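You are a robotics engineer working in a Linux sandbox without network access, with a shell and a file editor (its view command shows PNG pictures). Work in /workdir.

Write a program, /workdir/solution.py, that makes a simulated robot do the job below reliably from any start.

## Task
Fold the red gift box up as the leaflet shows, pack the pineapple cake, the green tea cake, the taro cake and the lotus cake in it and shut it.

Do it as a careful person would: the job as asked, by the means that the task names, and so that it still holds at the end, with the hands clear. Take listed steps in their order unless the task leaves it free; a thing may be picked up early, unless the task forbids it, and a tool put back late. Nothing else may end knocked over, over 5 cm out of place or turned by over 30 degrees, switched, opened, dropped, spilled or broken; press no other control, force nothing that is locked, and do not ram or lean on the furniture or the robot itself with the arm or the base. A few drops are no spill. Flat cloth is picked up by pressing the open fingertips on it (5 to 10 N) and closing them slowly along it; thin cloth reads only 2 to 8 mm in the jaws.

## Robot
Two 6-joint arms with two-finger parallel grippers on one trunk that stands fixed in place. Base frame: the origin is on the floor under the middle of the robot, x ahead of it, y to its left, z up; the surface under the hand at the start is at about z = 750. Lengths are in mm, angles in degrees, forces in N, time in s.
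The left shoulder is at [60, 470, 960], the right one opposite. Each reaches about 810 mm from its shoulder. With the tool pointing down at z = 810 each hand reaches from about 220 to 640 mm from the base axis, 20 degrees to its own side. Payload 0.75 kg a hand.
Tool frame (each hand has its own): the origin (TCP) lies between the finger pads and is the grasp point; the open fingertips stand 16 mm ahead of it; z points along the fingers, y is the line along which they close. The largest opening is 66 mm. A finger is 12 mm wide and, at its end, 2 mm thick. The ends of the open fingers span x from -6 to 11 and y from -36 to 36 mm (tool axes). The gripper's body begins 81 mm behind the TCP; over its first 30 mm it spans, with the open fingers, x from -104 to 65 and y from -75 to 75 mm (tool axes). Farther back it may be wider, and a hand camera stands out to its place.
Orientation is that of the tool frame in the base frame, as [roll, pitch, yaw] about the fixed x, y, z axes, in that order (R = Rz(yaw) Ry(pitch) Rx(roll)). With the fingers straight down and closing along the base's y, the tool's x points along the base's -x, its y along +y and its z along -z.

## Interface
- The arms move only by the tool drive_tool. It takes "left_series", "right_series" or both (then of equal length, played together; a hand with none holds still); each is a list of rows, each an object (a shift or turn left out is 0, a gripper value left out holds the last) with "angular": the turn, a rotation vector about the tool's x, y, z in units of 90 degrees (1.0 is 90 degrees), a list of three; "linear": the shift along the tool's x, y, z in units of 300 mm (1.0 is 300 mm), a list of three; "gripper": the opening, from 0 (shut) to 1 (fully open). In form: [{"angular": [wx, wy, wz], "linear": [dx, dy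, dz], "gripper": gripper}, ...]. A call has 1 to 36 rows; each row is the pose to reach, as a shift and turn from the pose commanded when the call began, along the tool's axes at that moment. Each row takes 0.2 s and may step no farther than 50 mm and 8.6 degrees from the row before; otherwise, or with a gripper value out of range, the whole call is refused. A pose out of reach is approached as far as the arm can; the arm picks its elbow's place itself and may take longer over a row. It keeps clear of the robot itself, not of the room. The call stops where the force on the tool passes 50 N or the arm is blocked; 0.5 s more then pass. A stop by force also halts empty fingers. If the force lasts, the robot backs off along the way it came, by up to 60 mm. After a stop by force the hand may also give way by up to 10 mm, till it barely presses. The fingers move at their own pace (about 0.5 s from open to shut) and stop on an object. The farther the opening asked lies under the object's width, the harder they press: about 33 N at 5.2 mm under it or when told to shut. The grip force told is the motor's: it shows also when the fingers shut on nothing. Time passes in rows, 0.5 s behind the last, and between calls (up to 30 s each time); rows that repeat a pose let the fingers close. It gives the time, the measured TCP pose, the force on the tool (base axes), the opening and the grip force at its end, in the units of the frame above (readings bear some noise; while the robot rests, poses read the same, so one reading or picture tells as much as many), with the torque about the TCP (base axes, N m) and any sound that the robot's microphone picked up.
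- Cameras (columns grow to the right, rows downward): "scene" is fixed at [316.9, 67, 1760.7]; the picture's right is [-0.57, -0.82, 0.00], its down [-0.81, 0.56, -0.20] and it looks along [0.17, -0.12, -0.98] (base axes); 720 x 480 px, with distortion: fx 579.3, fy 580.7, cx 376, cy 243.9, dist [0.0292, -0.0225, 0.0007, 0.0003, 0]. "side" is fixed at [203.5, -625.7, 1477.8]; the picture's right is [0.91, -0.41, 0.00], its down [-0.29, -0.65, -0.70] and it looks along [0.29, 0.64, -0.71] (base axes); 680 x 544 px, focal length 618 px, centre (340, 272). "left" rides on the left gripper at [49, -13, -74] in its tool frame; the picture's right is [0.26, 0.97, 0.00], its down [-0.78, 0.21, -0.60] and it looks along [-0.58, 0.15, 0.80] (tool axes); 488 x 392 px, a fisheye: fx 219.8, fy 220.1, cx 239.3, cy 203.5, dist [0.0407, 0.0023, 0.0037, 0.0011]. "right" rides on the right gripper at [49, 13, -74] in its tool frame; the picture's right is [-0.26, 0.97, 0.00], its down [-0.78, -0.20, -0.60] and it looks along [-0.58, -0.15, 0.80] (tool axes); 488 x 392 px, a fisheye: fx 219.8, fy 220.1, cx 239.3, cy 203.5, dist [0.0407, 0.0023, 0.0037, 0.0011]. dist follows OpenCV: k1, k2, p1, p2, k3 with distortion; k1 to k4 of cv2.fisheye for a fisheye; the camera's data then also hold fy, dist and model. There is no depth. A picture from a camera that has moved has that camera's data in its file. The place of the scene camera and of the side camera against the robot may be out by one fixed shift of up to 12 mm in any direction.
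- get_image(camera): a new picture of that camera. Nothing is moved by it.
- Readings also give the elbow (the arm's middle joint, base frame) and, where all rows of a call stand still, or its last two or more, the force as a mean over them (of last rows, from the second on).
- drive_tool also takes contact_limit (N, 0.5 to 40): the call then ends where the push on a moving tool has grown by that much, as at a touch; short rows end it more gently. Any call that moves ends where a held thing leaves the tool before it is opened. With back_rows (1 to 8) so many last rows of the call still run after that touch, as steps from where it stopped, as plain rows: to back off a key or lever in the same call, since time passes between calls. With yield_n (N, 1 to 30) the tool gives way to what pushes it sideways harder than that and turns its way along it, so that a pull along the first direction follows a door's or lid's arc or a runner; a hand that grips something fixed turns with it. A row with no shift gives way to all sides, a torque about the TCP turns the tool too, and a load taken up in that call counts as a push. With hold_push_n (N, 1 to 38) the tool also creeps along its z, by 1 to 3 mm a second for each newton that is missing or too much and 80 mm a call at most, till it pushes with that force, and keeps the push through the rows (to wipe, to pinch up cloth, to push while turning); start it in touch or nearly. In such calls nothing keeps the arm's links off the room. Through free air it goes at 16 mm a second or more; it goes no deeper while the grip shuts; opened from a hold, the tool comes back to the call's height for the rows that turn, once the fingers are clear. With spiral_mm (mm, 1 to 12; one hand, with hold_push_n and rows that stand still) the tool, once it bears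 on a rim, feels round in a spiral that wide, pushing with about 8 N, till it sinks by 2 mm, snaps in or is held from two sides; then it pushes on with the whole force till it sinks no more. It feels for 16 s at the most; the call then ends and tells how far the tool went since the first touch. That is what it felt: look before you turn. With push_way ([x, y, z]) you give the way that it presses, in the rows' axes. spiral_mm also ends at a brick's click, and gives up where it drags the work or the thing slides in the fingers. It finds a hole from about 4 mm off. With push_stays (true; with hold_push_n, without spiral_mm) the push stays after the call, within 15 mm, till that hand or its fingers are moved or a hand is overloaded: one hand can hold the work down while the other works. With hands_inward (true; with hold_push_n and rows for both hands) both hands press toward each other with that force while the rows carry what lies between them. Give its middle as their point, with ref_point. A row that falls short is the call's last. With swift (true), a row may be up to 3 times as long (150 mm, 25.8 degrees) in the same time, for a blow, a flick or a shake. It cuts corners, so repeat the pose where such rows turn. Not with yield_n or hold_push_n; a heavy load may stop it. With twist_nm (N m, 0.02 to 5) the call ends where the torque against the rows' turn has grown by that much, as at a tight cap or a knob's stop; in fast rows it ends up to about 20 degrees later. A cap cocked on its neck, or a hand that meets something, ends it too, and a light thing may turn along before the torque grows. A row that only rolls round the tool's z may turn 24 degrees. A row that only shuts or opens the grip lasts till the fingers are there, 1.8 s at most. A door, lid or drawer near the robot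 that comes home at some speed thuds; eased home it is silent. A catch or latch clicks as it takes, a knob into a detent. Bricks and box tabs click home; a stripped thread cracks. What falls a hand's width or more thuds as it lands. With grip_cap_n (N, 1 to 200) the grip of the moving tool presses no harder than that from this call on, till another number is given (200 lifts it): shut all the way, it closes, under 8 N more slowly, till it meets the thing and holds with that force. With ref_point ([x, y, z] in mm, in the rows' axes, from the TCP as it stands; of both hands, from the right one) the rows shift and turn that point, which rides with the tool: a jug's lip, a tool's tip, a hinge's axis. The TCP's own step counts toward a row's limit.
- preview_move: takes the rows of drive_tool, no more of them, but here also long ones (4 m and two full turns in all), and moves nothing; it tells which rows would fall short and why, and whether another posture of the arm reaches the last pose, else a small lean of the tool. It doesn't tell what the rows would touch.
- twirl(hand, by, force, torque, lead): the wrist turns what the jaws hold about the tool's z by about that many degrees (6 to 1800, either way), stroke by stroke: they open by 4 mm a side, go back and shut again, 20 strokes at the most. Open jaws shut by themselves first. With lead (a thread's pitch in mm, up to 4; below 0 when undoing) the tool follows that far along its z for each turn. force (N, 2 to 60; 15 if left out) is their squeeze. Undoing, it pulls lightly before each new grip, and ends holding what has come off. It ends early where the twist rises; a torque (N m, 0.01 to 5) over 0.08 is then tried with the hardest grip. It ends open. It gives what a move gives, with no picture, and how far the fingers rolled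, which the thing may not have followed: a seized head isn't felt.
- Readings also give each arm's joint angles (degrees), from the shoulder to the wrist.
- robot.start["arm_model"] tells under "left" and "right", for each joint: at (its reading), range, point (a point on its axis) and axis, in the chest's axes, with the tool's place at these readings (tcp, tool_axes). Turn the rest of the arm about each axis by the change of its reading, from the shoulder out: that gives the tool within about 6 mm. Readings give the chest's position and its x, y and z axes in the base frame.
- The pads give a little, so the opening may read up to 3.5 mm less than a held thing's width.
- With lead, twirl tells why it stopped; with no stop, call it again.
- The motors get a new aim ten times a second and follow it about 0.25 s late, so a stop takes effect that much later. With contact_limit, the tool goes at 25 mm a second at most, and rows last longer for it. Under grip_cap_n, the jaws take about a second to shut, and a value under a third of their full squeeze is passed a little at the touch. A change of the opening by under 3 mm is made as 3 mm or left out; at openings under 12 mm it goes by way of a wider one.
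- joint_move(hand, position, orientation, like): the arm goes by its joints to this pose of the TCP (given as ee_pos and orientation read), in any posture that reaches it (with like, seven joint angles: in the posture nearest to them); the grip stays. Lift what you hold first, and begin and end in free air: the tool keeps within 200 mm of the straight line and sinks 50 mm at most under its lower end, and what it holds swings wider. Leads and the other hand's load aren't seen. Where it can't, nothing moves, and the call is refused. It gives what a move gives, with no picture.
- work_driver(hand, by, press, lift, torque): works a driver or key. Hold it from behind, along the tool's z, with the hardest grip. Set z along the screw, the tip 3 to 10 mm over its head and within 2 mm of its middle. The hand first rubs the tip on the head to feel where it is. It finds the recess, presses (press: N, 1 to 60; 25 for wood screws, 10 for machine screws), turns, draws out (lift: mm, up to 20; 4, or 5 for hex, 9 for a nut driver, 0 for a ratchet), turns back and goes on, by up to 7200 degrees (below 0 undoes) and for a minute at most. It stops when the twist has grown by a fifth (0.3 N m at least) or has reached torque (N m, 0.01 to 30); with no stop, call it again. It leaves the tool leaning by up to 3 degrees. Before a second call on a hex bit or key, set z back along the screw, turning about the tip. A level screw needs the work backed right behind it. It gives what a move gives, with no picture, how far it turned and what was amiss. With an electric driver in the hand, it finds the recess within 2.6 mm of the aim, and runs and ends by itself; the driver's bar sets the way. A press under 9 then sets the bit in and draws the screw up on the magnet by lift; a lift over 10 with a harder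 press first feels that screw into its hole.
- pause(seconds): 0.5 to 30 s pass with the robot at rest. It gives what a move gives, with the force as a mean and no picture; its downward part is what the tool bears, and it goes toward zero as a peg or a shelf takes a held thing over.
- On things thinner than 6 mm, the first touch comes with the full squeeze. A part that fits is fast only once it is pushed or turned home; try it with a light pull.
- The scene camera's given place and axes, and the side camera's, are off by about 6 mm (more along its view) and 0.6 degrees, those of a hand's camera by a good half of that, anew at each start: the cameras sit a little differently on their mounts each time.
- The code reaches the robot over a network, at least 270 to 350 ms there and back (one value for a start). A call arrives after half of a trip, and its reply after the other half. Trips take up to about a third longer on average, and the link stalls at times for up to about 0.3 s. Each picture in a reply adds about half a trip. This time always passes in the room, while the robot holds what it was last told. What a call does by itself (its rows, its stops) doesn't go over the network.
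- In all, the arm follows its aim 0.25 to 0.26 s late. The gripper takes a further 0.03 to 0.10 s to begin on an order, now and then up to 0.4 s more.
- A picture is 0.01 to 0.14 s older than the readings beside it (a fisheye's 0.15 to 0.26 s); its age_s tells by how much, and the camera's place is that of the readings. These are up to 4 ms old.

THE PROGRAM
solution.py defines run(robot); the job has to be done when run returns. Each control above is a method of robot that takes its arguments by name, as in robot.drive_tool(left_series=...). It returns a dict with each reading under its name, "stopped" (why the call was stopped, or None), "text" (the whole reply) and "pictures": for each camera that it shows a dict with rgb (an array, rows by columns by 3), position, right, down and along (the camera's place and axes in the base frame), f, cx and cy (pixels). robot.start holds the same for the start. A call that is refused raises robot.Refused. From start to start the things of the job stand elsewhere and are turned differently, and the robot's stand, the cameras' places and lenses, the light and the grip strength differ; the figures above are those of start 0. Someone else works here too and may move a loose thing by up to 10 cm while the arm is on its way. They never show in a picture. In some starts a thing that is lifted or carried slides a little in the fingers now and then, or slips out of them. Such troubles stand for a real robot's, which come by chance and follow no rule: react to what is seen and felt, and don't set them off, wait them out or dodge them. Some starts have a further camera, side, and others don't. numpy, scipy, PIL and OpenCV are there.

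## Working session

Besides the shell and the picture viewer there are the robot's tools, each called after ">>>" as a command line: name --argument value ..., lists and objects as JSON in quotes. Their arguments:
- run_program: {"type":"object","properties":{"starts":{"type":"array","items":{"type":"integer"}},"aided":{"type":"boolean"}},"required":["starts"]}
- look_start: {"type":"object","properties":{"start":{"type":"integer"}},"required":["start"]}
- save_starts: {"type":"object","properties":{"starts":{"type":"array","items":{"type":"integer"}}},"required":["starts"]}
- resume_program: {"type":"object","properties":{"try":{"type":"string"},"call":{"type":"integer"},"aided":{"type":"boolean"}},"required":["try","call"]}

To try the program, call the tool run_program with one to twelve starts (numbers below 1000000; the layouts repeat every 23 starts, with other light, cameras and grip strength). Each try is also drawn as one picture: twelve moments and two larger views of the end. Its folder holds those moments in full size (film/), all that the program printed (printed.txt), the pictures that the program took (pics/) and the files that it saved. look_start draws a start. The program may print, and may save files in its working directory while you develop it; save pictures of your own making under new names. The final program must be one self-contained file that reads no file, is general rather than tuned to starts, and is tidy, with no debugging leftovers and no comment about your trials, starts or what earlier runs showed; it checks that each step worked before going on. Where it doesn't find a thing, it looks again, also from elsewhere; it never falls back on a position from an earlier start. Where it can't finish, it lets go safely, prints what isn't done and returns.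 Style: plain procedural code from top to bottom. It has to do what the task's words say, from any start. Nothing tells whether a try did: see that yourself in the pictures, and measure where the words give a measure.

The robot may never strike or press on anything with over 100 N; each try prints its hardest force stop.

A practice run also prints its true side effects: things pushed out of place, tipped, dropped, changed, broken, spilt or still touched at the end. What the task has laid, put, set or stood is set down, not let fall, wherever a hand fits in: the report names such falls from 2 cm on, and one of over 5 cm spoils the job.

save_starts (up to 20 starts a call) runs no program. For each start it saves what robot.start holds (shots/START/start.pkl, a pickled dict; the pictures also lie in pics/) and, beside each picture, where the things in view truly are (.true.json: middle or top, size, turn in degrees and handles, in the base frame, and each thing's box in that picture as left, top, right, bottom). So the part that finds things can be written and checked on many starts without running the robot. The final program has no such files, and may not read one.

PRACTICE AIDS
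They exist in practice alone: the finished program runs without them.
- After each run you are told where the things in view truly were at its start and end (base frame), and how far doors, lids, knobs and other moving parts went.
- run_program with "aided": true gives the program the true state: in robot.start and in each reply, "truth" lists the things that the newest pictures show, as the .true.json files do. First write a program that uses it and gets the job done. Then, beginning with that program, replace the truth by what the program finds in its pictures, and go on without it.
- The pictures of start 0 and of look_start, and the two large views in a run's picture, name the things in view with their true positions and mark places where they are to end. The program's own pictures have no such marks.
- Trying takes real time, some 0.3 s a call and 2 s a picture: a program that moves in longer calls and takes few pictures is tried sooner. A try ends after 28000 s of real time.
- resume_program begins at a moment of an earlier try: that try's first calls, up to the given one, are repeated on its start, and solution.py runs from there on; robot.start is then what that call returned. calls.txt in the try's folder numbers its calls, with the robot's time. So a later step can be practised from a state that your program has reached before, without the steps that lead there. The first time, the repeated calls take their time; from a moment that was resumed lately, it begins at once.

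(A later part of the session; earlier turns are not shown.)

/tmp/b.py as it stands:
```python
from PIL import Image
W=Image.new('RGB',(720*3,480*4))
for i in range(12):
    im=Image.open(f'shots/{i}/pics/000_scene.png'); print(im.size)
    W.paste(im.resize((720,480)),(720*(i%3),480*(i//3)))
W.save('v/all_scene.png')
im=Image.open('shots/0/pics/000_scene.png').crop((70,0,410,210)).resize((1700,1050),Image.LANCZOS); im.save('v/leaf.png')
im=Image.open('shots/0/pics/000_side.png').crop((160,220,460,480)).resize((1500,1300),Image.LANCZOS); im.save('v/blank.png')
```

```bash
cd /workdir/dev; cat p.py; cat z.py; cat e12.py; cat dbg.py
```

```text
# ---------------------------------------------------------------- the cakes

FACES = [(54.0, 33.0, 22.0), (54.0, 22.0, 33.0), (33.0, 22.0, 54.0)]


def patch(pic, frame, half):
    """Logarithm of the picture on a frame's xy plane, one cell a millimetre."""
    X, Y = np.mgrid[-half:half + 1, -half:half + 1]
    at = project(pic, apply(inv(pic["pose"]) @ frame, np.stack([X, Y, 0 * X], -1))).astype(np.float32)
    return np.log(cv2.remap(redness(pic)[1], at[..., 0], at[..., 1], cv2.INTER_LINEAR, borderMode=cv2.BORDER_REPLICATE) + 0.1)


def fit_face(pic, xy, size, reach=22):
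    """The best match of a carton's top face near a place: sharpness of its four edges, and its pose."""
    a, b, half = int(size[0]), int(size[1]), reach + 32

    def match(yaw):
        frame = level(*xy, STATE["box"][2, 3] + size[2], np.radians(yaw))
        image = cv2.GaussianBlur(patch(pic, frame, half), (0, 0), 0.8)
        ends = np.linalg.norm(cv2.blur(np.gradient(image, axis=0), (b - 4 | 1, 1)), axis=2)
        sides = np.linalg.norm(cv2.blur(np.gradient(image, axis=1), (1, a - 4 | 1)), axis=2)
        edges = [np.roll(ends, k, 0) for k in (a // 2, a // 2 - a)] + [np.roll(sides, k, 1) for k in (b // 2, b // 2 - b)]
        score = (4 / np.sum(1 / (np.array(edges) + 1e-6), 0))[32:-32, 32:-32]
        i, j = np.unravel_index(np.argmax(score), score.shape)
        return score[i, j], yaw, frame @ shift(i - reach + a % 2 / 2, j - reach + b % 2 / 2, 0)

    yaw = max(map(match, range(0, 180, 5)), key=lambda found: found[0])[1]
    return max(map(match, range(yaw - 3, yaw + 4)), key=lambda found: found[0])[::2]


def tint(pic, top, size):
    """Colour of a top face against the table round it: red and blue over green, and brightness."""
    image = patch(pic, top, 55)
    a, b = int(size[0] / 2) - 3, int(size[1] / 2) - 3
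    ring = np.vstack([image[0], image[-1], image[:, 0], image[:, -1]])
    table = np.median(ring[ring.min(1) >= np.median(ring.min(1))], 0)
    r, g, b = np.mean(image[55 - a:56 + a, 55 - b:56 + b], (0, 1)) - table
    return np.array([r - g, b - g, g])


TINTS = {"pineapple": (0.16, -0.92), "green tea": (-0.29, -0.38), "taro": (0.16, 0.33), "lotus": (0.06, -0.045)}


def check_cake(pic, name, xy, reach=22):
    """The named cake's top face and size near a place in a picture; None if it isn't there."""
    found = []
    for size in FACES:
        sharpness, top = fit_face(pic, xy, size, reach)
        colour = tint(pic, top, size)
        odd = np.log(complex(*colour[:2]) / complex(*TINTS[name]) + 1e-9)
        if sharpness > 0.015 and abs(odd.real) < 1.1 and abs(odd.imag) < 0.55 and colour[2] > -1.1:
            found.append((sharpness * (1 if size == FACES[0] else 0.6), top, size))
    return max(found, key=lambda face: face[0])[1:] if found else None


def spot_cakes(pics):
    """For each cake, the places where the pictures agree on a blot of its tint, the likeliest first."""
    sums, count = dict.fromkeys(TINTS, 0), 0.3
    for pic in pics:
        red, even = (from_above(pic, image, STATE["box"][2, 3] + 18, 3.0) for image in redness(pic))
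        seen = even.max(2) > 0.35
        card = cv2.dilate(cv2.erode(np.uint8(red > 0.2), np.ones((4, 4))), np.ones((11, 11))) > 0
        chroma = np.log((even[..., ::2] + 0.1) / (even[..., 1:2] + 0.1)) * (seen & ~card)[..., None]
        table = [cv2.medianBlur(np.uint8(np.clip(128 + 400 * chroma[..., k], 0, 255)), 35) / 400 - 0.32 for k in (0, 1)]
        for name, colour in TINTS.items():
            share = (chroma[..., 0] - table[0] + 1j * (chroma[..., 1] - table[1])) / complex(*colour)
            blot = np.clip(share.real - 0.7 * np.abs(share.imag), -1, 1) * (seen & ~card) * np.where(np.abs(share) < 6, 1, -1)
            sums[name] += seen * (cv2.blur(blot, (11, 11)) - 2 * np.abs(cv2.blur(blot, (35, 35))))
        count += seen
    places = {}
    for name in TINTS:
        score = cv2.GaussianBlur(sums[name] / count, (0, 0), 1.5)
        peaks = np.argwhere((score == cv2.dilate(score, np.ones((21, 21)))) & (score > 0.1))
        places[name] = [3.0 * at - [0, 750] for at in sorted(peaks, key=lambda at: -score[tuple(at)])[:4]]
    return places


def find_cakes(names):
    """Look the table over, from other places if need be, till the named cakes are found."""
    pics, missing = [], list(names)
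    for waists in ((35, 0), (-20, 55), (15, 70)):
        for waist in waists:
            for hands in ([HANDS] if waist < 40 else [HANDS[:1], HANDS[1:]]):
                rows = {hand: swing(hand, np.r_[np.radians(waist) * (hand in hands), HOME[1:]], 66) for hand in HANDS}
                send({hand: rows[hand] + rows[hand][-1:] for hand in HANDS})
                pics += [snap(name) for name in hands + tuple(STATE["fixed"])]
        places = spot_cakes(pics)
        for name in list(missing):
            for xy in places[name]:
                fits = []
                for pic in pics[::-1]:
                    fit = check_cake(pic, name, xy, 14)
                    if fit and any(fit[1] == size and abs(top[:2, 0] @ fit[0][:2, 0]) > 0.98 and
                                   np.linalg.norm((top - fit[0])[:2, 3]) < 9 for top, size in fits):
                        STATE["cakes"][name] = fit
                        missing.remove(name)
                        break
                    fits += [fit] if fit else []
                if name not in missing:
                    break
        if not missing:
            return pics
    raise Trouble("not found: " + ", ".join(missing))


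def choose_grasp(top, size, packing):
    """The hand and the fingertips' pose on a cake; for packing upright and on its ends."""
    choices = []
    for hand in HANDS:
        for quarter in (1, 3) if packing else range(4):
            for tilt in (0,) if packing else (0, 15, -15, 30, -30, 40, -40):
                grasp = shift(0, 0, -5) @ turn(2, quarter * np.pi / 2) @ turn(1, np.radians(180 + tilt)) @ shift(0, 0, 5 if packing else 9)
                T = top @ grasp
                if (all(reachable(hand, shift(6, -6 * SIDE[hand], z) @ T) for z in (0, 45)) and reachable(hand, T @ shift(0, 0, -80))
                        and apply(T, HAND_CORNERS[HAND_CORNERS[:, 2] < 0])[:, 2].min() > STATE["box"][2, 3] + 32):
                    q = joints_for(hand, T)
                    choices.append((abs(tilt) / 15 + quarter % 2 + abs(q[5]) / 2 - SIDE[hand] * top[1, 3] / 100, hand, grasp))
    return min(choices, key=lambda choice: choice[0])[1:] if choices else None


def pick(name, packing):
    """Go over a cake, look at it from there, and take it gently; gives the hand and its grasp."""
    for _ in range(5):
        top, size = STATE["cakes"][name]
        choice = choose_grasp(top, size, packing)
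        if choice is None:
            raise Trouble("the %s cake is out of reach" % name)
        hand, grasp = choice
        above = top @ grasp @ shift(0, 0, -80)
        send({hand: swing(hand, joints_for(hand, above), 66), other(hand): swing(other(hand), HOME)})
        settle(hand, 2)
        fit = check_cake(snap(hand), name, top[:2, 3])
        if fit is None:
            find_cakes([name])
            continue
        STATE["cakes"][name] = fit
        seen = fit[0] @ turn(2, np.pi * (fit[0][:2, 0] @ top[:2, 0] < 0))
        if fit[1] == size and np.linalg.norm((seen - top)[:2, 3]) < 12 and seen[:2, 0] @ top[:2, 0] > 0.97:
            break
    else:
        raise Trouble("the %s cake doesn't stay in its place" % name)
    move(hand, seen @ grasp @ shift(0, 0, -28))
    settle(hand)
    move(hand, seen @ grasp, speed=40)
    settle(hand)
    move(hand, grip=0, grip_cap_n=4.5)
    STATE["carrying"] = hand, seen @ grasp
    move(hand, shift(0, 0, 34) @ seen @ grasp, speed=60)
    if abs(STATE["reply"][hand + "_grip_width"] - np.abs(grasp[:2, 1]) @ size[:2]) > 6:
        raise Trouble("the %s cake isn't in the fingers" % name)
    return hand, grasp


def in_the_way(xy, margin=0):
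    """Whether a cake there would be met by the blank on its way, or by the hands at work."""
    start, goal = ((T @ MIDDLE)[:2, 3] for T in (STATE["box"], STATE["bench"]))
    return min(np.linalg.norm(np.linspace(start, goal, 12) - xy, axis=1) - np.linspace(265, 290, 12)) < margin


def park(name):
    """Set a cake down on a free place beside the work, within easy reach."""
    hand, grasp = pick(name, False)
    start, size = ARM[hand]["aim"] @ inv(grasp), STATE["cakes"][name][1]
    others = [top[:2, 3] for key, (top, _) in STATE["cakes"].items() if key != name]
    spots = [np.array([x, SIDE[hand] * y]) for x in range(340, 521, 30) for y in range(300, 581, 35)]
    spots = [xy for xy in spots if not in_the_way(xy, 15) and on_table(xy, 60) and all(np.linalg.norm(xy - p) > 105 for p in others)]
    for xy in sorted(spots, key=lambda xy: xy[0] + abs(xy[1])):
        for spin in np.radians([0, 30, -30, 60, -60, 90, -90, 120, -120]):
            path = [shift(*(t * (xy - start[:2, 3])), 0) @ start @ turn(2, t * spin) for t in np.linspace(0, 1, 9)]
            goal = shift(0, 0, -34) @ path[-1]
            if all(reachable(hand, T @ grasp) for T in path + [goal]) and reachable(hand, goal @ grasp @ shift(0, 0, -65)):
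                move(hand, *[T @ grasp for T in path], speed=140)
                move(hand, goal @ grasp, speed=40)
                STATE["cakes"][name], STATE["carrying"] = (goal, size), None
                return release(hand, 66)
    move(hand, shift(0, 0, -34) @ start @ grasp, speed=40)
    raise Trouble("there is no free place for the %s cake" % name)


def pack(name, u, v):
    """Set a cake down on the floor of the box."""
    if choose_grasp(*STATE["cakes"][name], True) is None:
        park(name)
    hand = choose_grasp(*STATE["cakes"][name], True)[0]
    goal = level(STATE["bench"][0, 3] + 10, 45 * SIDE[hand], STATE["box"][2, 3], np.pi / 2)
    if not reachable(hand, tool([u - 12 * SIDE[hand], v, 90], -UP, [0, 1, 0])):
        bring(hand, goal)
        look()
    hand, grasp = pick(name, True)
    size = STATE["cakes"][name][1]
    goals = [STATE["box"] @ level(u, v, CARD + size[2], yaw) @ grasp for yaw in (0, np.pi)]
    goal = min(goals, key=lambda T: T[0, 0])
    over = shift(0, 0, 70) @ goal
    near = shift(0, SIDE[hand] * 190 - (goal - STATE["box"])[1, 3], 0)
    move(hand, *straight(hand, near @ shift(0, 0, 32) @ goal), near @ over, over, speed=140)
    settle(hand)
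    move(hand, shift(0, 0, 26) @ goal, speed=60)
    settle(hand)
    move(hand, goal, speed=30)
    STATE["cakes"][name], STATE["carrying"] = (goal @ inv(grasp), size), None
    move(hand, grip=size[0] + 7)
    move(hand, shift(0, 0, 20) @ goal, speed=40)
    move(hand, over, near @ over, grip_cap_n=200)


# ---------------------------------------------------------------- the job

def attempt(step, *args):
    """Do a step; where it goes wrong, let go and say so."""
    try:
        step(*args)
        return True
    except (Trouble, STATE["robot"].Refused) as why:
        print("%s: %s" % (step.__name__, why))
        recover()
        return False


def find_blank():
    for _ in range(3):
        STATE["box"] = max((search_blank(snap(name), 750) for name in STATE["fixed"]), key=lambda found: found[0])[1]
        STATE.update(views=[], places=[])
        good = survey(LOOKS)
        if min(good[hand] for hand in HANDS) >= 4:
            return
    raise Trouble("the flat box isn't found")


def clear_bench():
    """Choose the place to work at, and set the cakes that lie in the way aside."""
    find_table(find_cakes(TINTS))
    x = next(x for x in range(int(np.clip((STATE["box"] @ MIDDLE)[0, 3] - 25, 362, 405)), 600, 5) if on_table((x, 0), 65))
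    lid = np.sign(STATE["box"][1, 1])
    STATE["bench"] = level(x, -30 * lid, STATE["box"][2, 3], np.pi * (lid < 0))
    for _ in range(10):
        names = [name for name, (top, _) in STATE["cakes"].items() if in_the_way(top[:2, 3])]
        if not names:
            return
        name = min(names, key=lambda name: STATE["cakes"][name][0][0, 3])
        if not attempt(park, name):
            find_cakes([name])
    raise Trouble("the cakes can't be moved out of the way")


def away(goal):
    """How far the box is from a pose."""
    return np.linalg.norm(untwist(inv(goal) @ STATE["box"]) * [1, 1, 1, 200, 200, 200])


def place_blank():
    """Drag the blank to the bench; where the fingertips slip on it, push it by its edge."""
    step, fallback = drag_blank, push_blank
    for _ in range(16):
        before = STATE["box"]
        if away(STATE["bench"]) < 34:
            return
        done = attempt(step, STATE["bench"])
        expected = away(before)
        look()
        if not done or away(before) < 0.35 * expected:
            step, fallback = fallback, step
    raise Trouble("the flat box doesn't slide into place")


def work_front(hand, s):
    hold(other(hand), 28 * s, 30, 40)
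    if STATE["folds"].get("front", 0) < 15:
        pry(hand, crease("front", 28 * s), 53, 65)
        let_go(hand, 40)
    else:
        press_front_wall(hand, 170)
    let_go(other(hand))


def work_back(hand, s):
    if STATE["folds"].get("back", 0) + STATE["folds"].get("lid", 0) < 17:
        hold(other(hand), 0, -12, 15)
        pry(hand, crease("lid"), 151, 70)
        let_go(hand, 40)
    else:
        hold(other(hand), 40 * s, -14, 15)
        press_back_wall(hand, 172)
    let_go(other(hand))


def raise_walls():
    s = np.sign(STATE["box"][1, 1])
    behind, before = HANDS[::int(s)]
    for _ in range(5):
        attempt(work_front, before, s)
        look("front", "fear+", "fear-")
        if STATE["folds"]["front"] > 65:
            break
    else:
        raise Trouble("the front wall doesn't stay up")
    for _ in range(5):
        attempt(work_back, behind, s)
        look("back lid", "tuck", "bear+", "bear-")
        if STATE["folds"]["back"] > 62:
            break
    else:
        raise Trouble("the back wall doesn't stay up")


def face_box():
    """See that the box stands between the arms with its lid toward the robot."""
    goal = level(max(407, STATE["bench"][0, 3]), 0, STATE["box"][2, 3], np.pi / 2)
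    for limit in (17, 22, 26, 30):
        if away(goal) < limit:
            return
        attempt(turn_box, goal)
        look()
    raise Trouble("the box doesn't turn")


def work_ears(hand, names):
    hold(other(hand), -32 * SIDE[hand], 0)
    for name in names:
        fold_ear(hand, name)
    let_go(other(hand))


def fold_ears(hand, n):
    for _ in range(4):
        names = [name for name in ("fear" + n, "bear" + n) if STATE["folds"][name] < 70]
        if not names:
            return
        face_box()
        attempt(work_ears, hand, names)
        look("front", "back", *names)
    raise Trouble("the ears don't stay in")


def work_side(hand, n):
    far = "+-"[n == "+"]
    if sum(STATE["folds"].get(name + n, 0) for name in ("outer", "top", "inner")) < 15:
        hold(other(hand), -32 * SIDE[hand], 0)
        pry(hand, crease("inner" + n) @ shift(-3, 0, 0), 54.2, 65)
        let_go(hand, 40)
        let_go(other(hand))
    elif "outer" + far in STATE["latched"]:
        hold(other(hand), -38 * SIDE[hand], -18, 20)
        roll_side(hand, n)
        step_back(other(hand))
        latch_side(hand, n)
    else:
        hold_ears(other(hand), far)
        roll_side(hand, n)
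        latch_side(hand, n)


def fold_side(hand, n):
    names = [name + n for name in ("outer", "top", "inner", "fear", "bear")]
    for _ in range(6):
        face_box()
        STATE["heard"] = []
        attempt(work_side, hand, n)
        if not STATE["heard"]:
            STATE["folds"]["top" + n] = min(35, STATE["folds"].get("top" + n, 0))
        look("outer%s inner%s" % (n, n), "front", "back")
        if STATE["heard"] and STATE["folds"]["outer" + n] > 80:
            STATE["folds"].update(dict.fromkeys(names, 90))
            STATE["latched"] += names
            return
    raise Trouble("a side wall doesn't click in")


def pack_cakes():
    names = sorted(TINTS, key=lambda name: STATE["cakes"][name][0][1, 3])
    for name, (u, v) in zip(names, ((-30, -17), (-30, 25), (30, -17), (30, 25))):
        for _ in range(4):
            if attempt(pack, name, u, v):
                break
            find_cakes([name])
        else:
            raise Trouble("the %s cake isn't packed" % name)
        look()


def fold_flaps():
    goal = level(max(430, STATE["bench"][0, 3]), 25, STATE["box"][2, 3], np.pi / 2)
    for _ in range(10):
        folds = STATE["folds"]
        wings = [(hand, name) for hand, name in zip(HANDS, ("wing+", "wing-")) if folds.get(name, 0) < 72]
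        if away(goal) > 25:
            attempt(bring, "left", goal)
            look()
        elif wings and folds["tuck"] < 25:
            attempt(work_wing, *wings[0])
            look("lid", wings[0][1])
        elif folds["tuck"] < 35:
            attempt(work_tuck)
            look("lid tuck")
        else:
            return
    raise Trouble("the lid's flaps don't stay folded")


def shut_lid():
    for _ in range(4):
        fold_flaps()
        pressed = attempt(work_lid)
        look("lid tuck")
        if pressed and STATE["folds"]["lid"] > 78:
            return
    raise Trouble("the lid doesn't stay shut")
def main(robot):
    begin(Counted(robot))
    find_blank()
    clear_bench(); log('bench',STATE['bench'][:3,3]); checkpoint('clear')
    look()
    place_blank(); checkpoint('W')
    raise_walls()
    for h,n in zip(HANDS,'+-'): fold_ears(h,n)
    for h,n in zip(HANDS,'+-'): fold_side(h,n)
    checkpoint('built')
    press_tops(); look()
    pack_cakes()
    checkpoint('packed')
    shut_lid(); log('DONE')

# ---- debug helpers
import pickle, time, traceback
def log(*a):
    with open('log.txt','a') as f: print(*a,file=f)
np.set_printoptions(suppress=True,linewidth=200,precision=1)
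SHORT={'front wall':'front','back wall':'back','lid':'lid','tuck flap':'tuck'}
for _s,_n in (('right','+'),('left','-')):
    for _a,_b in (('outer wall','outer'),('wall top','top'),('inner wall','inner'),('front ear','fear'),('back ear','bear'),('lid wing','wing')): SHORT[_s+' '+_a]=_b+_n
class Counted:
    def __init__(s,r,n=0): s.r=r; s.n=n; s.start=r.start; s.truth={}; s.Refused=getattr(r,"Refused",KeyError)
    def __getattr__(s,k):
        def f(**kw):
            s.n+=1; r=getattr(s.r,k)(**kw)
            if k in('drive_tool','joint_move','pause'):
                for l in r['text'].splitlines():
                    if not l.startswith(('clock','left_','right_','chest','left joints allow','right joints allow','stops so far')): log('   !',s.n,l)
            if k=='get_image':
                for t in r.get('truth',[]): s.truth[t['name']]=t
            return r
        return f
def checkpoint(name):
    st={k:v for k,v in STATE.items() if k not in('robot','views','pics')}
    pickle.dump((st,ARM,STATE['robot'].n),open(name+'.ck','wb')); name.isdigit() or log("CHECKPOINT",name,"call",STATE["robot"].n)
def restore(robot,path):
    st,arm,n=pickle.load(open('/workdir/runs/'+path+'.ck','rb')); STATE.update(st); ARM.update(arm); STATE['robot']=Counted(robot,n); STATE['views']=[]; STATE.setdefault('latched',[]); STATE['carrying']=False; STATE['talk']=0; [a.setdefault('guessed',False) for a in ARM.values()]
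_k=[0]; _last={}
def peek(label,cams=('left','right','scene','side'),pics=None,extra=None):
    rb=STATE['robot']; ims=[]
    if not pics: rb.truth={}; pics=[snap(c) for c in cams if c in HANDS or c in STATE['fixed']]
    pics=[{k:v for k,v in p.items() if k not in('red','even','votes')} for p in pics]
    for p in pics:
        im=p['rgb']; c=p['name']
        if c not in HANDS:
            m=apply(inv(p['pose'])@STATE['box'],[0,30,50]); u=project(p,m); s=400/(p['f']*400/m[2])
            im=cv2.warpAffine(im,np.array([[s,0,240-s*u[0]],[0,s,196-s*u[1]]]),(480,392),flags=cv2.INTER_CUBIC)
        ims.append((255*(im/255.)**0.7).astype(np.uint8))
    im=np.ascontiguousarray(np.hstack(ims)); cv2.putText(im,'%d %s'%(_k[0],label),(5,20),0,0.7,(0,0,255),2)
    cv2.imwrite('pk%02d.png'%_k[0],im[...,::-1])
    T=rb.truth; b=T.get('red gift box')
    pickle.dump((pics,T,{k:v for k,v in STATE.items() if k in('box','folds')},{h:(tip_pose(h),ARM[h]['q'],ARM[h]['grip']) for h in HANDS},extra),open('pk%02d.pkl'%_k[0],'wb'))
    log('#%d %s:'%(_k[0],label),' '.join('%s=%.0f'%x for x in sorted((SHORT[n[13:]],t['now']) for n,t in T.items() if 'now' in t and abs(t['now']-_last.get(n,0))>1.5)), '| box',b and '%d %d %d %d t%d'%(*b['centre'],b['yaw'],b['tilt'])); _k[0]+=1
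    _last.update({n:t['now'] for n,t in T.items() if 'now' in t and abs(t['now']-_last.get(n,0))>1.5})
def where(h,label=''):
    with open('wh.pkl','ab') as f: pickle.dump((h,label,solve_joints(h,ARM[h]['command']),ARM[h]['q'],STATE['reply'][h+'_contact_force'],STATE['reply'][h+'_torque']),f)
    B=STATE['box']; r=STATE['reply']
    log('  ',label,h[0],'at',(inv(B)@tip_pose(h))[:3,3],'aim',(inv(B)@ARM[h]['aim'])[:3,3],'F',np.array(r[h+'_contact_force'])@B[:3,:3],'w',r[h+'_grip_width'])
def print(*a,**k):
    if k or str(a[:1])=="('EXC',)" or "MOCK" in globals() or "TR" in globals() or "bad" in globals(): __import__("builtins").print(*a,**k)
def run(robot):
    try: main(robot)
    except Exception: log(traceback.format_exc()); print('EXC')
    checkpoint('end')
_look=look
def look(*s):
    if 'MOCK' in globals():
        send({h:swing(h,watching(h),66) for h in HANDS}); return 1
    rb=STATE['robot']; rb.truth={}; before=(STATE['box'],dict(STATE['folds'])); t0=time.process_time(); r=_look(*s); B=STATE['box']
    log('look %.2f (%.0fs) box'%(r,time.process_time()-t0),B[:3,3],'%.1f'%np.degrees(np.arctan2(B[1,0],B[0,0])),'moved',untwist(inv(before[0])@B)[[0,1,5]]*[1,1,57.3],' '.join('%s=%.0f'%(n,a) for n,a in sorted(STATE['folds'].items()) if abs(a)>2))
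    peek('look',pics=STATE['pics'],extra=(before,s)); return r
_send0=send
def send(commands,**o):
    k=STATE.get('talk')
    if not k: return _send0(commands,**o)
    n=max(map(len,commands.values()))
    for i in range(0,n,k):
        _send0({h:r[min(i,len(r)-1):i+k] for h,r in commands.items()},**o)
        for h in commands: where(h)
        if STATE.get('cams'): peek('t',STATE['cams'])
def traced(f,show=lambda r:''):
    def g(*a,**k):
        r=f(*a,**k); log('>',f.__name__,*[x for x in a if isinstance(x,str)],show(r),'call',STATE['robot'].n); return r
    g.__name__=f.__name__; return g
_attempt=attempt
def attempt(step,*a):
    def f(*a):
        try: step(*a)
        except Exception as e: log('TROUBLE',re.sub('the force on the tool passed its|\\(the readings.*','',str(e)),[x.name+':%d'%x.lineno for x in traceback.extract_tb(e.__traceback__)[1:]]); peek('trouble'); raise
    f.__name__=step.__name__
    checkpoint('%d'%STATE['robot'].n); log(">>",STATE["robot"].n,step.__name__,*[x for x in a if isinstance(x,str)])
    return _attempt(f,*a)
survey=traced(survey,str)
def cake_err(name,fit):
    t=STATE['robot'].truth.get(name+' cake')
    if not fit: return 'None'
    if not t: return str(fit[0][:2,3])
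    return '%s err %s %.0f %s'%(fit[0][:2,3].round(),fit[0][:2,3]-t['centre'][:2],(np.degrees(np.arctan2(fit[0][1,0],fit[0][0,0]))-t['yaw']+90)%180-90,'' if fit[1]==FACES[0] else fit[1])
def lean(p): return {k:v for k,v in p.items() if k not in('red','even','votes')}
_find_cakes=find_cakes
def find_cakes(names):
    t=time.process_time(); pics=_find_cakes(names)
    log('found (%.0fs, %d pics)'%(time.process_time()-t,len(pics)),*[n[0]+cake_err(n,STATE['cakes'][n]) for n in names])
    pickle.dump(([lean(p) for p in pics],STATE['box'],STATE['robot'].truth),open('over%d.pkl'%STATE['robot'].n,'wb')); return pics
_check_cake=check_cake
def check_cake(pic,name,xy,reach=22):
    r=_check_cake(pic,name,xy,reach)
    if reach==22:
        log('  near',name,cake_err(name,r)); pickle.dump((lean(pic),name,xy,STATE['box'],STATE['robot'].truth),open('near%d.pkl'%STATE['robot'].n,'wb'))
    return r
```

```bash
cd /workdir/dev; cat k.py b.py m.py
```

```text
import contextlib
import itertools
import re

import numpy as np
import cv2
from scipy.optimize import least_squares
from scipy.spatial.transform import Rotation as Rot

HANDS = ("left", "right")
SIDE = {"left": 1.0, "right": -1.0}
UPPER, FORE, WRIST = np.hypot(60.0, 300.0), 300.0, 199.7
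BEND = np.arctan2(60.0, 300.0)


def unit(v):
    v = np.asarray(v, float)
    return v / np.linalg.norm(v)


def turn(axis, angle):
    """Homogeneous turn by angle (radians) about axis 0, 1 or 2."""
    i, j = (axis + 1) % 3, (axis + 2) % 3
    T = np.eye(4)
    T[i, i] = T[j, j] = np.cos(angle)
    T[j, i] = np.sin(angle)
    T[i, j] = -T[j, i]
    return T


def shift(x, y, z):
    T = np.eye(4)
    T[:3, 3] = x, y, z
    return T


def pose(R, p):
    T = np.eye(4)
    T[:3, :3], T[:3, 3] = R, p
    return T


def twist(v):
    return pose(cv2.Rodrigues(np.array(v[3:6], float))[0], v[:3])


def untwist(T):
    return np.r_[T[:3, 3], Rot.from_matrix(T[:3, :3]).as_rotvec()]


def inv(T):
    return pose(T[:3, :3].T, -T[:3, :3].T @ T[:3, 3])


def apply(T, P):
    return np.asarray(P, float) @ T[:3, :3].T + T[:3, 3]


def links(hand, q):
    """Frames after each of the six joints, then the tool frame."""
    s = SIDE[hand]
    out = [shift(60, 470 * s, 959.9) @ turn(2, -s * q[0])]
    out.append(out[-1] @ turn(1, q[1]))
    out.append(out[-1] @ shift(60, 0, 300) @ turn(1, q[2]))
    out.append(out[-1] @ turn(2, -s * q[3]))
    out.append(out[-1] @ shift(0, 0, FORE) @ turn(1, q[4]))
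    out.append(out[-1] @ turn(2, -s * q[5]))
    out.append(out[-1] @ shift(0, 0, WRIST))
    return out


def solve_joints(hand, T):
    """Joint angles for a tool pose, elbow up and wrist bent down; None if out of reach."""
    s = SIDE[hand]
    w = apply(T, [0, 0, -WRIST]) - [60, 470 * s, 959.9]
    d = np.linalg.norm(w)
    if d > UPPER + FORE - 0.5:
        return None
    q0 = -s * np.arctan2(w[1], w[0])
    q1 = np.arctan2(np.hypot(w[0], w[1]), w[2]) - np.arccos((UPPER ** 2 + d * d - FORE ** 2) / (2 * UPPER * d)) - BEND
    q2 = np.arccos((d * d - UPPER ** 2 - FORE ** 2) / (2 * UPPER * FORE)) + BEND
    M = (turn(2, -s * q0) @ turn(1, q1 + q2))[:3, :3].T @ T[:3, :3]
    return np.array([q0, q1, q2, -s * np.arctan2(M[1, 2], M[0, 2]), np.arccos(np.clip(M[2, 2], -1, 1)),
                     -s * np.arctan2(M[2, 1], -M[2, 0])])


def read_pose(reply, hand):
    return pose(Rot.from_euler("xyz", reply[hand + "_orientation"], degrees=True).as_matrix(), reply[hand + "_ee_pos"])


def read_joints(reply, hand):
    return np.radians(np.delete(reply[hand + "_joint angles"], 2))


def camera_pose(pic):
    R = Rot.from_matrix(np.c_[pic["right"], pic["down"], pic["along"]]).as_matrix()
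    return pose(R, pic["position"])


def project(pic, P):
    """Pixels of points given in the camera's own axes."""
    x, y, z = P[..., 0], P[..., 1], P[..., 2]
    k = pic.get("dist")
    if pic.get("model") == "fisheye":
        r = np.hypot(x, y) + 1e-9
        t = np.arctan2(r, z)
        g = t * np.polyval([k[3], k[2], k[1], k[0], 1], t * t) / r
        a, b = x * g, y * g
    else:
        z = np.maximum(z, 1.0)
        a, b = x / z, y / z
        if k is not None:
            r2 = np.minimum(a * a + b * b, 1.5)
            g = np.polyval([k[4], k[1], k[0], 1], r2)
            a, b = (a * g + 2 * k[2] * a * b + k[3] * (r2 + 2 * a * a),
                    b * g + k[2] * (r2 + 2 * b * b) + 2 * k[3] * a * b)
    return np.stack([pic["cx"] + pic["f"] * a, pic["cy"] + pic.get("fy", pic["f"]) * b], -1)


# ---------------------------------------------------------------- the box

def mirrored(half):
    return half + [(-u, v) for u, v in half[::-1]]


def make_panels():
    """name -> (parent, axis of the crease, its sense, its place, outline in the flat blank)."""
    notch = [(11 * np.sin(a), -107 + 11 * np.cos(a)) for a in np.radians([10, 30, 50, 70, 90])]
    panels = {
        "floor": (None, 0, 0, 0, mirrored([(88.3, -54), (88.3, 54)])),
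        "front": ("floor", 0, -1, -54, mirrored(notch + [(85, -107), (85, -54)])),
        "back": ("floor", 0, 1, 54, mirrored([(85, 54), (85, 107)])),
        "lid": ("back", 0, 1, 107, mirrored([(77, 107), (77, 211.4)])),
        "tuck": ("lid", 0, 1, 211.4, mirrored([(72, 211.4), (72, 238), (69.7, 246), (65, 252.5), (58, 256.7), (50, 258)])),
    }
    ear = [(85, 56), (131, 57), (135, 61), (135, 88.5), (110, 103), (85, 104.5)]
    wing = [(77, 108.5), (89, 113), (99, 121), (110, 135), (120.5, 154), (120.5, 189.5), (77, 204.5)]
    for s, n in ((1, "+"), (-1, "-")):
        for name, parent, at, outline in (
                ("outer", "floor", 88.3, [(88.3, -55), (142, -55), (142, 55), (88.3, 55)]),
                ("top", "outer" + n, 141.3, [(141.3, -51), (148.1, -51), (148.1, 51), (141.3, 51)]),
                ("inner", "top" + n, 148.1, [(148.1, -51), (199.3, -48), (199.3, 48), (148.1, 51)]),
                ("fear", "front", 85, [(u, -v) for u, v in ear[::-1]]),
                ("bear", "back", 85, ear),
                ("wing", "lid", 77, wing)):
            panels[name + n] = (parent, 1, -s, s * at, [(s * u, v) for u, v in outline[::s]])
    return panels


PANELS = make_panels()
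CARD = 3.0


def panel_frames(folds):
    """Where each panel of the flat blank lies in the box's frame, for fold angles in degrees."""
    frames = {}
    for name, (parent, axis, sense, at, _) in PANELS.items():
        if parent is None:
            frames[name] = np.eye(4)
            continue
        p = np.array([at * axis, at * (1 - axis), CARD / 2])
        frames[name] = frames[parent] @ shift(*p) @ turn(axis, sense * np.radians(folds.get(name, 0))) @ shift(*-p)
    return frames


def make_rims():
    """name -> points along the panel's outline and the outward direction at each."""
    rims = {}
    for name, panel in PANELS.items():
        corners = np.array(panel[4], float)
        points, normals, dense = [], [], []
        for a, b in zip(corners, np.roll(corners, -1, 0)):
            n = max(1, int(np.linalg.norm(b - a) / 5))
            d = unit(b - a)
            points += [np.r_[a + (b - a) * (i + 0.5) / n, 0] for i in range(n)]
            dense += [np.r_[a + (b - a) * i / n, 0] for i in range(n)]
            normals += [[d[1], -d[0], 0]] * n
        rims[name] = np.array(points), np.array(normals), np.array(dense)
    return rims


RIMS = make_rims()


def silhouette(pic, view, folds):
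    """Rim points of the model that lie on its outline in the picture: panel, point, pixel, outward direction."""
    frames = panel_frames(folds)
    h, w = pic["rgb"].shape[:2]
    mask = np.zeros((h, w), np.uint8)
    names, points, pixels, normals = [], [], [], []
    for name, (P, N, dense) in RIMS.items():
        T = view @ frames[name]
        for z in (0, CARD / 2, CARD):
            cv2.fillPoly(mask, [np.round(project(pic, apply(T, dense + [0, 0, z])) * 8).astype(np.int32)], 1, shift=3)
        low, high = project(pic, apply(T, P)), project(pic, apply(T, P + [0, 0, CARD]))
        along = project(pic, apply(T, P + np.cross([0, 0, 1], N))) - low
        n = np.c_[along[:, 1], -along[:, 0]] / (np.linalg.norm(along, axis=1)[:, None] + 1e-9)
        n *= np.sign(np.sum(n * (project(pic, apply(T, P + N)) - low), 1))[:, None]
        upper = np.sum((high - low) * n, 1) > 0
        names += [name] * len(P)
        points.append(P + np.outer(upper, [0, 0, CARD]))
        pixels.append(np.where(upper[:, None], high, low))
        normals.append(n)
    names, points, pixels, normals = np.array(names), np.vstack(points), np.vstack(pixels), np.vstack(normals)
    keep = np.all((pixels > 6) & (pixels < [w - 7, h - 7]), 1)
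    for step in (2, 4):
        at = np.clip(np.round(pixels + step * normals).astype(int), 0, [w - 1, h - 1])
        keep &= mask[at[:, 1], at[:, 0]] == 0
    return names[keep], points[keep], pixels[keep], normals[keep], mask


def redness(pic):
    """How much of each pixel is red card (0 to 1), and its brightness against the table's."""
    if "red" not in pic:
        rgb = cv2.GaussianBlur(pic["rgb"].astype(np.float32), (0, 0), 0.7)
        low = rgb.min(2)
        pale = rgb[(low > 0.55 * rgb.max(2)) & (low > 0.7 * np.percentile(low, 98))]
        rgb /= np.median(pale, 0) if len(pale) > 50 else 160.0
        rest = np.maximum(rgb[..., 1], 0.5 * (rgb[..., 1] + rgb[..., 2]))
        pic["even"] = rgb
        pic["red"] = (rgb[..., 0] - rest) / (rgb[..., 0] + rest + 0.15)
    return pic["red"], pic["even"]


def find_edges(pic, pixels, normals, reach):
    """For each outline point, how far outward the card really ends; NaN where that isn't seen."""
    red, even = redness(pic)
    steps = np.arange(-reach - 3, reach + 3.01, 0.5)
    at = (pixels[:, None] + steps[None, :, None] * normals[:, None]).astype(np.float32)
    r = cv2.remap(red, at[..., 0], at[..., 1], cv2.INTER_LINEAR)
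    g = cv2.remap(even[..., 1], at[..., 0], at[..., 1], cv2.INTER_LINEAR)
    slope = g[:, 7:-5] - g[:, 5:-7]
    good = (r[:, 1:-11] > 0.2) & (r[:, 11:-1] < 0.14) & (g[:, 11:-1] > 0.55) & (slope > 0.04)
    good &= (slope >= g[:, 8:-4] - g[:, 6:-6]) & (slope >= g[:, 6:-6] - g[:, 4:-8])
    best = np.argmin(np.where(good, np.abs(steps[6:-6]) - 10 * slope, 1e3), 1)
    rows = np.arange(len(pixels))
    a, b, c = (g[rows, best + 7 + k] - g[rows, best + 5 + k] for k in (-1, 0, 1))
    fine = 0.25 * (a - c) / np.minimum(a - 2 * b + c, -1e-6)
    return np.where(good[rows, best], steps[6:-6][best] + np.clip(fine, -0.5, 0.5), np.nan)


# ---------------------------------------------------------------- moving the arms

TIP = shift(2.5, 0, 16)
MASSES = [(1, 0.79, [20, 0, 226]), (2, 0.32, [0, 0, 106]), (3, 0.41, [0, 0, 251]), (4, 0.12, [0, 0, 47]),
          (5, 0.85, [-17, 0, 109])]
STIFFNESS = np.array([75.0, 340.0, 270.0, 70.0, 90.0, 15.0])
SAG = np.radians([0, 0.145, 0.09, 0.4, 0.3, 0])
DRAG = np.radians([0.16, 0.33, 0.42, 0.2, 0.2, 0.25])
DRAG_BY_LOAD = np.radians([0, 0.058, 0, 0, 0, 0])
HOME = np.radians([10, -5, 95, 0, 80, 0])
LOWEST = np.radians([-100, -95, 16, -160, 7, -165])
HIGHEST = np.radians([120, 67, 170, 160, 120, 165])

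STATE = {}
ARM = {}


class Trouble(Exception):
    """A step could not be done."""


def jacobian(hand, q, point=None, frames=None):
    """Shift (mm) and turn of a point on the arm for each radian of each joint."""
    frames = frames or links(hand, q)
    point = (frames[6] @ TIP)[:3, 3] if point is None else point
    axes = np.array([frames[i][:3, 1] if i in (1, 2, 4) else -SIDE[hand] * frames[i][:3, 2] for i in range(6)])
    return np.c_[np.cross(axes, point - np.array([F[:3, 3] for F in frames[:6]])), axes].T


def weight_torque(hand, q):
    frames = links(hand, q)
    return sum(-9.81e-3 * mass * jacobian(hand, q, apply(frames[k], at), frames)[2] * (np.arange(6) <= k)
               for k, mass, at in MASSES)


def tip_pose(hand, q=None):
    """Where the fingertips truly are."""
    arm = ARM[hand]
    return arm["base"] @ links(hand, (arm["q"] if q is None else q) + arm["offsets"])[6] @ TIP


def joints_for(hand, T):
    q = solve_joints(hand, inv(ARM[hand]["base"]) @ T @ inv(TIP))
    if q is None or np.any(q < LOWEST) or np.any(q > HIGHEST):
        raise Trouble("a place is out of the %s hand's reach %s" % (hand, q is not None and np.degrees(q)))
    return q - ARM[hand]["offsets"]


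def note(reply):
    STATE["reply"] = reply
    for hand in HANDS:
        q = read_joints(reply, hand)
        miss = read_pose(reply, hand)[:3, 3] - links(hand, q)[6][:3, 3]
        J = jacobian(hand, q)[:3]
        ARM[hand]["q"] = q + J.T @ np.linalg.solve(J @ J.T + 1e4 * np.eye(3), miss)
    return reply


def jump(hand, q):
    """Go to a posture by the joints. This also makes the commanded pose known again."""
    T = links(hand, q)[6]
    note(STATE["robot"].joint_move(hand=hand, position=T[:3, 3].tolist(),
                                   orientation=Rot.from_matrix(T[:3, :3]).as_euler("xyz", degrees=True).tolist()))
    ARM[hand].update(command=T, wanted=q, aim=tip_pose(hand, q), lean=np.zeros(6), trim=np.zeros(6), force=np.zeros(3),
                     guessed=False)


def command_for(hand, T, force):
    """The pose to command so that the soft arm, with its sag and friction, gets to T and pushes there."""
    arm = ARM[hand]
    q = joints_for(hand, T)
    load = weight_torque(hand, q)
    arm["lean"] = np.clip(arm["lean"] + (q - arm["wanted"]) / np.radians(0.1), -1, 1)
    arm.update(wanted=q, aim=T, force=force)
    push = jacobian(hand, q)[:3].T @ force / 1000 / STIFFNESS
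    return links(hand, q - SAG * load + arm["lean"] * (DRAG + DRAG_BY_LOAD * np.abs(load)) + push + arm["trim"])[6]


def blend(A, B, t):
    step = untwist(inv(A) @ B)
    return A @ twist(step * t)


def send(commands, **options):
    """Play lists of (commanded pose, opening), one list a hand. Card that gives way in the jaws doesn't end them."""
    count = max(len(rows) for rows in commands.values())
    queue = [{hand: rows[min(i, len(rows) - 1)] for hand, rows in commands.items()} for i in range(count)]
    while queue:
        part, series = [], {hand + "_series": [] for hand in queue[0]}
        last = {hand: ARM[hand]["command"] for hand in queue[0]}
        while queue and len(part) < 36:
            steps = [untwist(inv(last[hand]) @ queue[0][hand][0]) for hand in last]
            n = 1 + int(max(max(np.linalg.norm(v[:3]) / 45, np.linalg.norm(v[3:]) / np.radians(8)) for v in steps))
            row = {hand: (blend(last[hand], T, 1 / n), grip) for hand, (T, grip) in queue[0].items()}
            ways = {hand: untwist(inv(ARM[hand]["command"]) @ row[hand][0]) / np.repeat([300, np.pi / 2], 3) for hand in last}
            if max(np.linalg.norm(v.reshape(2, 3), axis=1).max() for v in ways.values()) > 0.97:
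                break
            for hand, v in ways.items():
                series[hand + "_series"].append({"linear": v[:3].tolist(), "angular": v[3:].tolist(), "gripper": float(row[hand][1] / 66)})
                last[hand] = row[hand][0]
            part.append(row)
            queue = queue[n == 1:]
        reply = note(STATE["robot"].drive_tool(**series, **options))
        STATE["heard"] += [line for line in reply["text"].splitlines() if "click" in line]
        for hand in last:
            ARM[hand]["command"], ARM[hand]["grip"] = part[-1][hand]
        if reply["stopped"]:
            held = {hand: (arm["command"], arm["grip"]) for hand, arm in ARM.items()}
            for hand, arm in ARM.items():
                arm.update(command=links(hand, arm["q"] - SAG * weight_torque(hand, arm["q"]))[6], guessed=True)
            slip = re.search(r"row (\d+).*held thing left", reply["stopped"])
            if STATE["carrying"] or not slip:
                raise Trouble(reply["stopped"])
            queue = [{**held, **row} for row in part[int(slip[1]) - 1:] + queue]


def route(hand, poses, speed=100, grip=None, force=(0, 0, 0)):
    """Commands along straight lines through the given fingertip poses, at a speed in mm/s."""
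    arm = ARM[hand]
    poses = [arm["aim"]] + list(poses)
    steps = [untwist(inv(A) @ B) for A, B in zip(poses, poses[1:])]
    ends = np.cumsum([max(np.linalg.norm(v[:3]), 120 * np.linalg.norm(v[3:]), 1e-6) for v in steps])
    n = max(2, int(np.ceil(ends[-1] / (0.2 * speed))))
    marks = np.linspace(0, ends[-1], n + 1)[1:]
    if ends[-1] / n > 5:
        marks = np.r_[marks[:-1], ends[-1] - np.array([0.35, 0.08, 0]) * ends[-1] / n]
    before, rows = arm["force"], []
    for k, t in enumerate(np.interp(marks, np.r_[0, ends], np.arange(len(poses)))):
        i = min(int(t), len(steps) - 1)
        push = before + (np.asarray(force) - before) * min(1, (k + 1) / 2)
        rows.append((command_for(hand, blend(poses[i], poses[i + 1], t - i), push), arm["grip"] if grip is None else grip))
    return rows


def move(hand, *poses, speed=100, grip=None, force=(0, 0, 0), **options):
    send({hand: route(hand, poses or [ARM[hand]["aim"]], speed, grip, force)}, **options)


def settle(hand, within=1.0):
    """In free air, work off what friction has left between the fingertips and their aim."""
    arm = ARM[hand]
    for _ in range(3):
        if np.linalg.norm(tip_pose(hand)[:3, 3] - arm["aim"][:3, 3]) < within:
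            break
        miss = arm["wanted"] - arm["q"]
        off = np.abs(miss) * np.linalg.norm(jacobian(hand, arm["q"])[:3], axis=0) > 0.4 * within
        behind = off & (miss * arm["lean"] > 0) & (np.abs(arm["lean"]) > 0.9)
        arm["trim"] = np.clip(arm["trim"] + np.where(behind, miss, 0), -0.01, 0.01)
        arm["lean"] = np.where(off, np.sign(miss), arm["lean"])
        move(hand)


def swing(hand, q, grip=None):
    """Commands that take the arm to a posture by its joints."""
    start = ARM[hand]["wanted"]
    n = 1 + int(np.max(np.abs(q - start)) / np.radians(5))
    ARM[hand]["trim"] = np.zeros(6)
    return route(hand, [tip_pose(hand, start + (q - start) * (i + 1) / n) for i in range(n)], 170, grip)


def straight(hand, T):
    """Poses on the straight line to T, turned the way round that the wrist can go."""
    ends = ARM[hand]["aim"][:3, 3], T[:3, 3]
    postures = np.linspace(ARM[hand]["wanted"], joints_for(hand, T), 9)
    return [pose(tip_pose(hand, q)[:3, :3], p) for q, p in zip(postures, np.linspace(*ends, 9))]


def recover():
    """Let go, draw both hands back from whatever they touch, and take up the home posture."""
    for hand in HANDS:
        ARM[hand].update(wanted=ARM[hand]["q"], aim=tip_pose(hand), force=np.zeros(3))
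    if STATE["carrying"]:
        (hand, T), STATE["carrying"] = STATE["carrying"], None
        with contextlib.suppress(Trouble, STATE["robot"].Refused):
            if STATE["reply"][hand + "_grip_width"] > 15:
                move(hand, shift(0, 0, 75 + (T - tip_pose(hand))[2, 3]) @ tip_pose(hand))
                move(hand, *straight(hand, shift(0, 0, 75) @ T), T)
    widths = {hand: STATE["reply"][hand + "_grip_width"] for hand in HANDS}
    for back in (0, 70):
        for hand in HANDS:
            with contextlib.suppress(Trouble, STATE["robot"].Refused):
                T = ARM[hand]["aim"]
                if T[2, 3] < 960:
                    move(hand, shift(0, 0, 2 + back / 3) @ T @ shift(0, 0, -back), grip=min(66, widths[hand] + 22) * (widths[hand] > 0.7))
    for hand in HANDS:
        jump(hand, HOME)
    send({hand: swing(hand, HOME, 66) for hand in HANDS}, grip_cap_n=200)


def begin(robot):
    STATE.update(robot=robot, heard=[], fixed={}, views=[], folds={}, latched=[], cakes={}, carrying=None)
    for hand in HANDS:
        mount = inv(read_pose(robot.start, hand) @ TIP) @ camera_pose(robot.start["pictures"][hand])
        ARM[hand] = dict(base=np.eye(4), offsets=np.zeros(6), given_mount=mount, mount=mount, grip=66.0)
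    for name in ("scene", "side"):
        if name in robot.start["pictures"]:
            STATE["fixed"][name] = camera_pose(robot.start["pictures"][name])
    for hand in HANDS:
        jump(hand, HOME)
```

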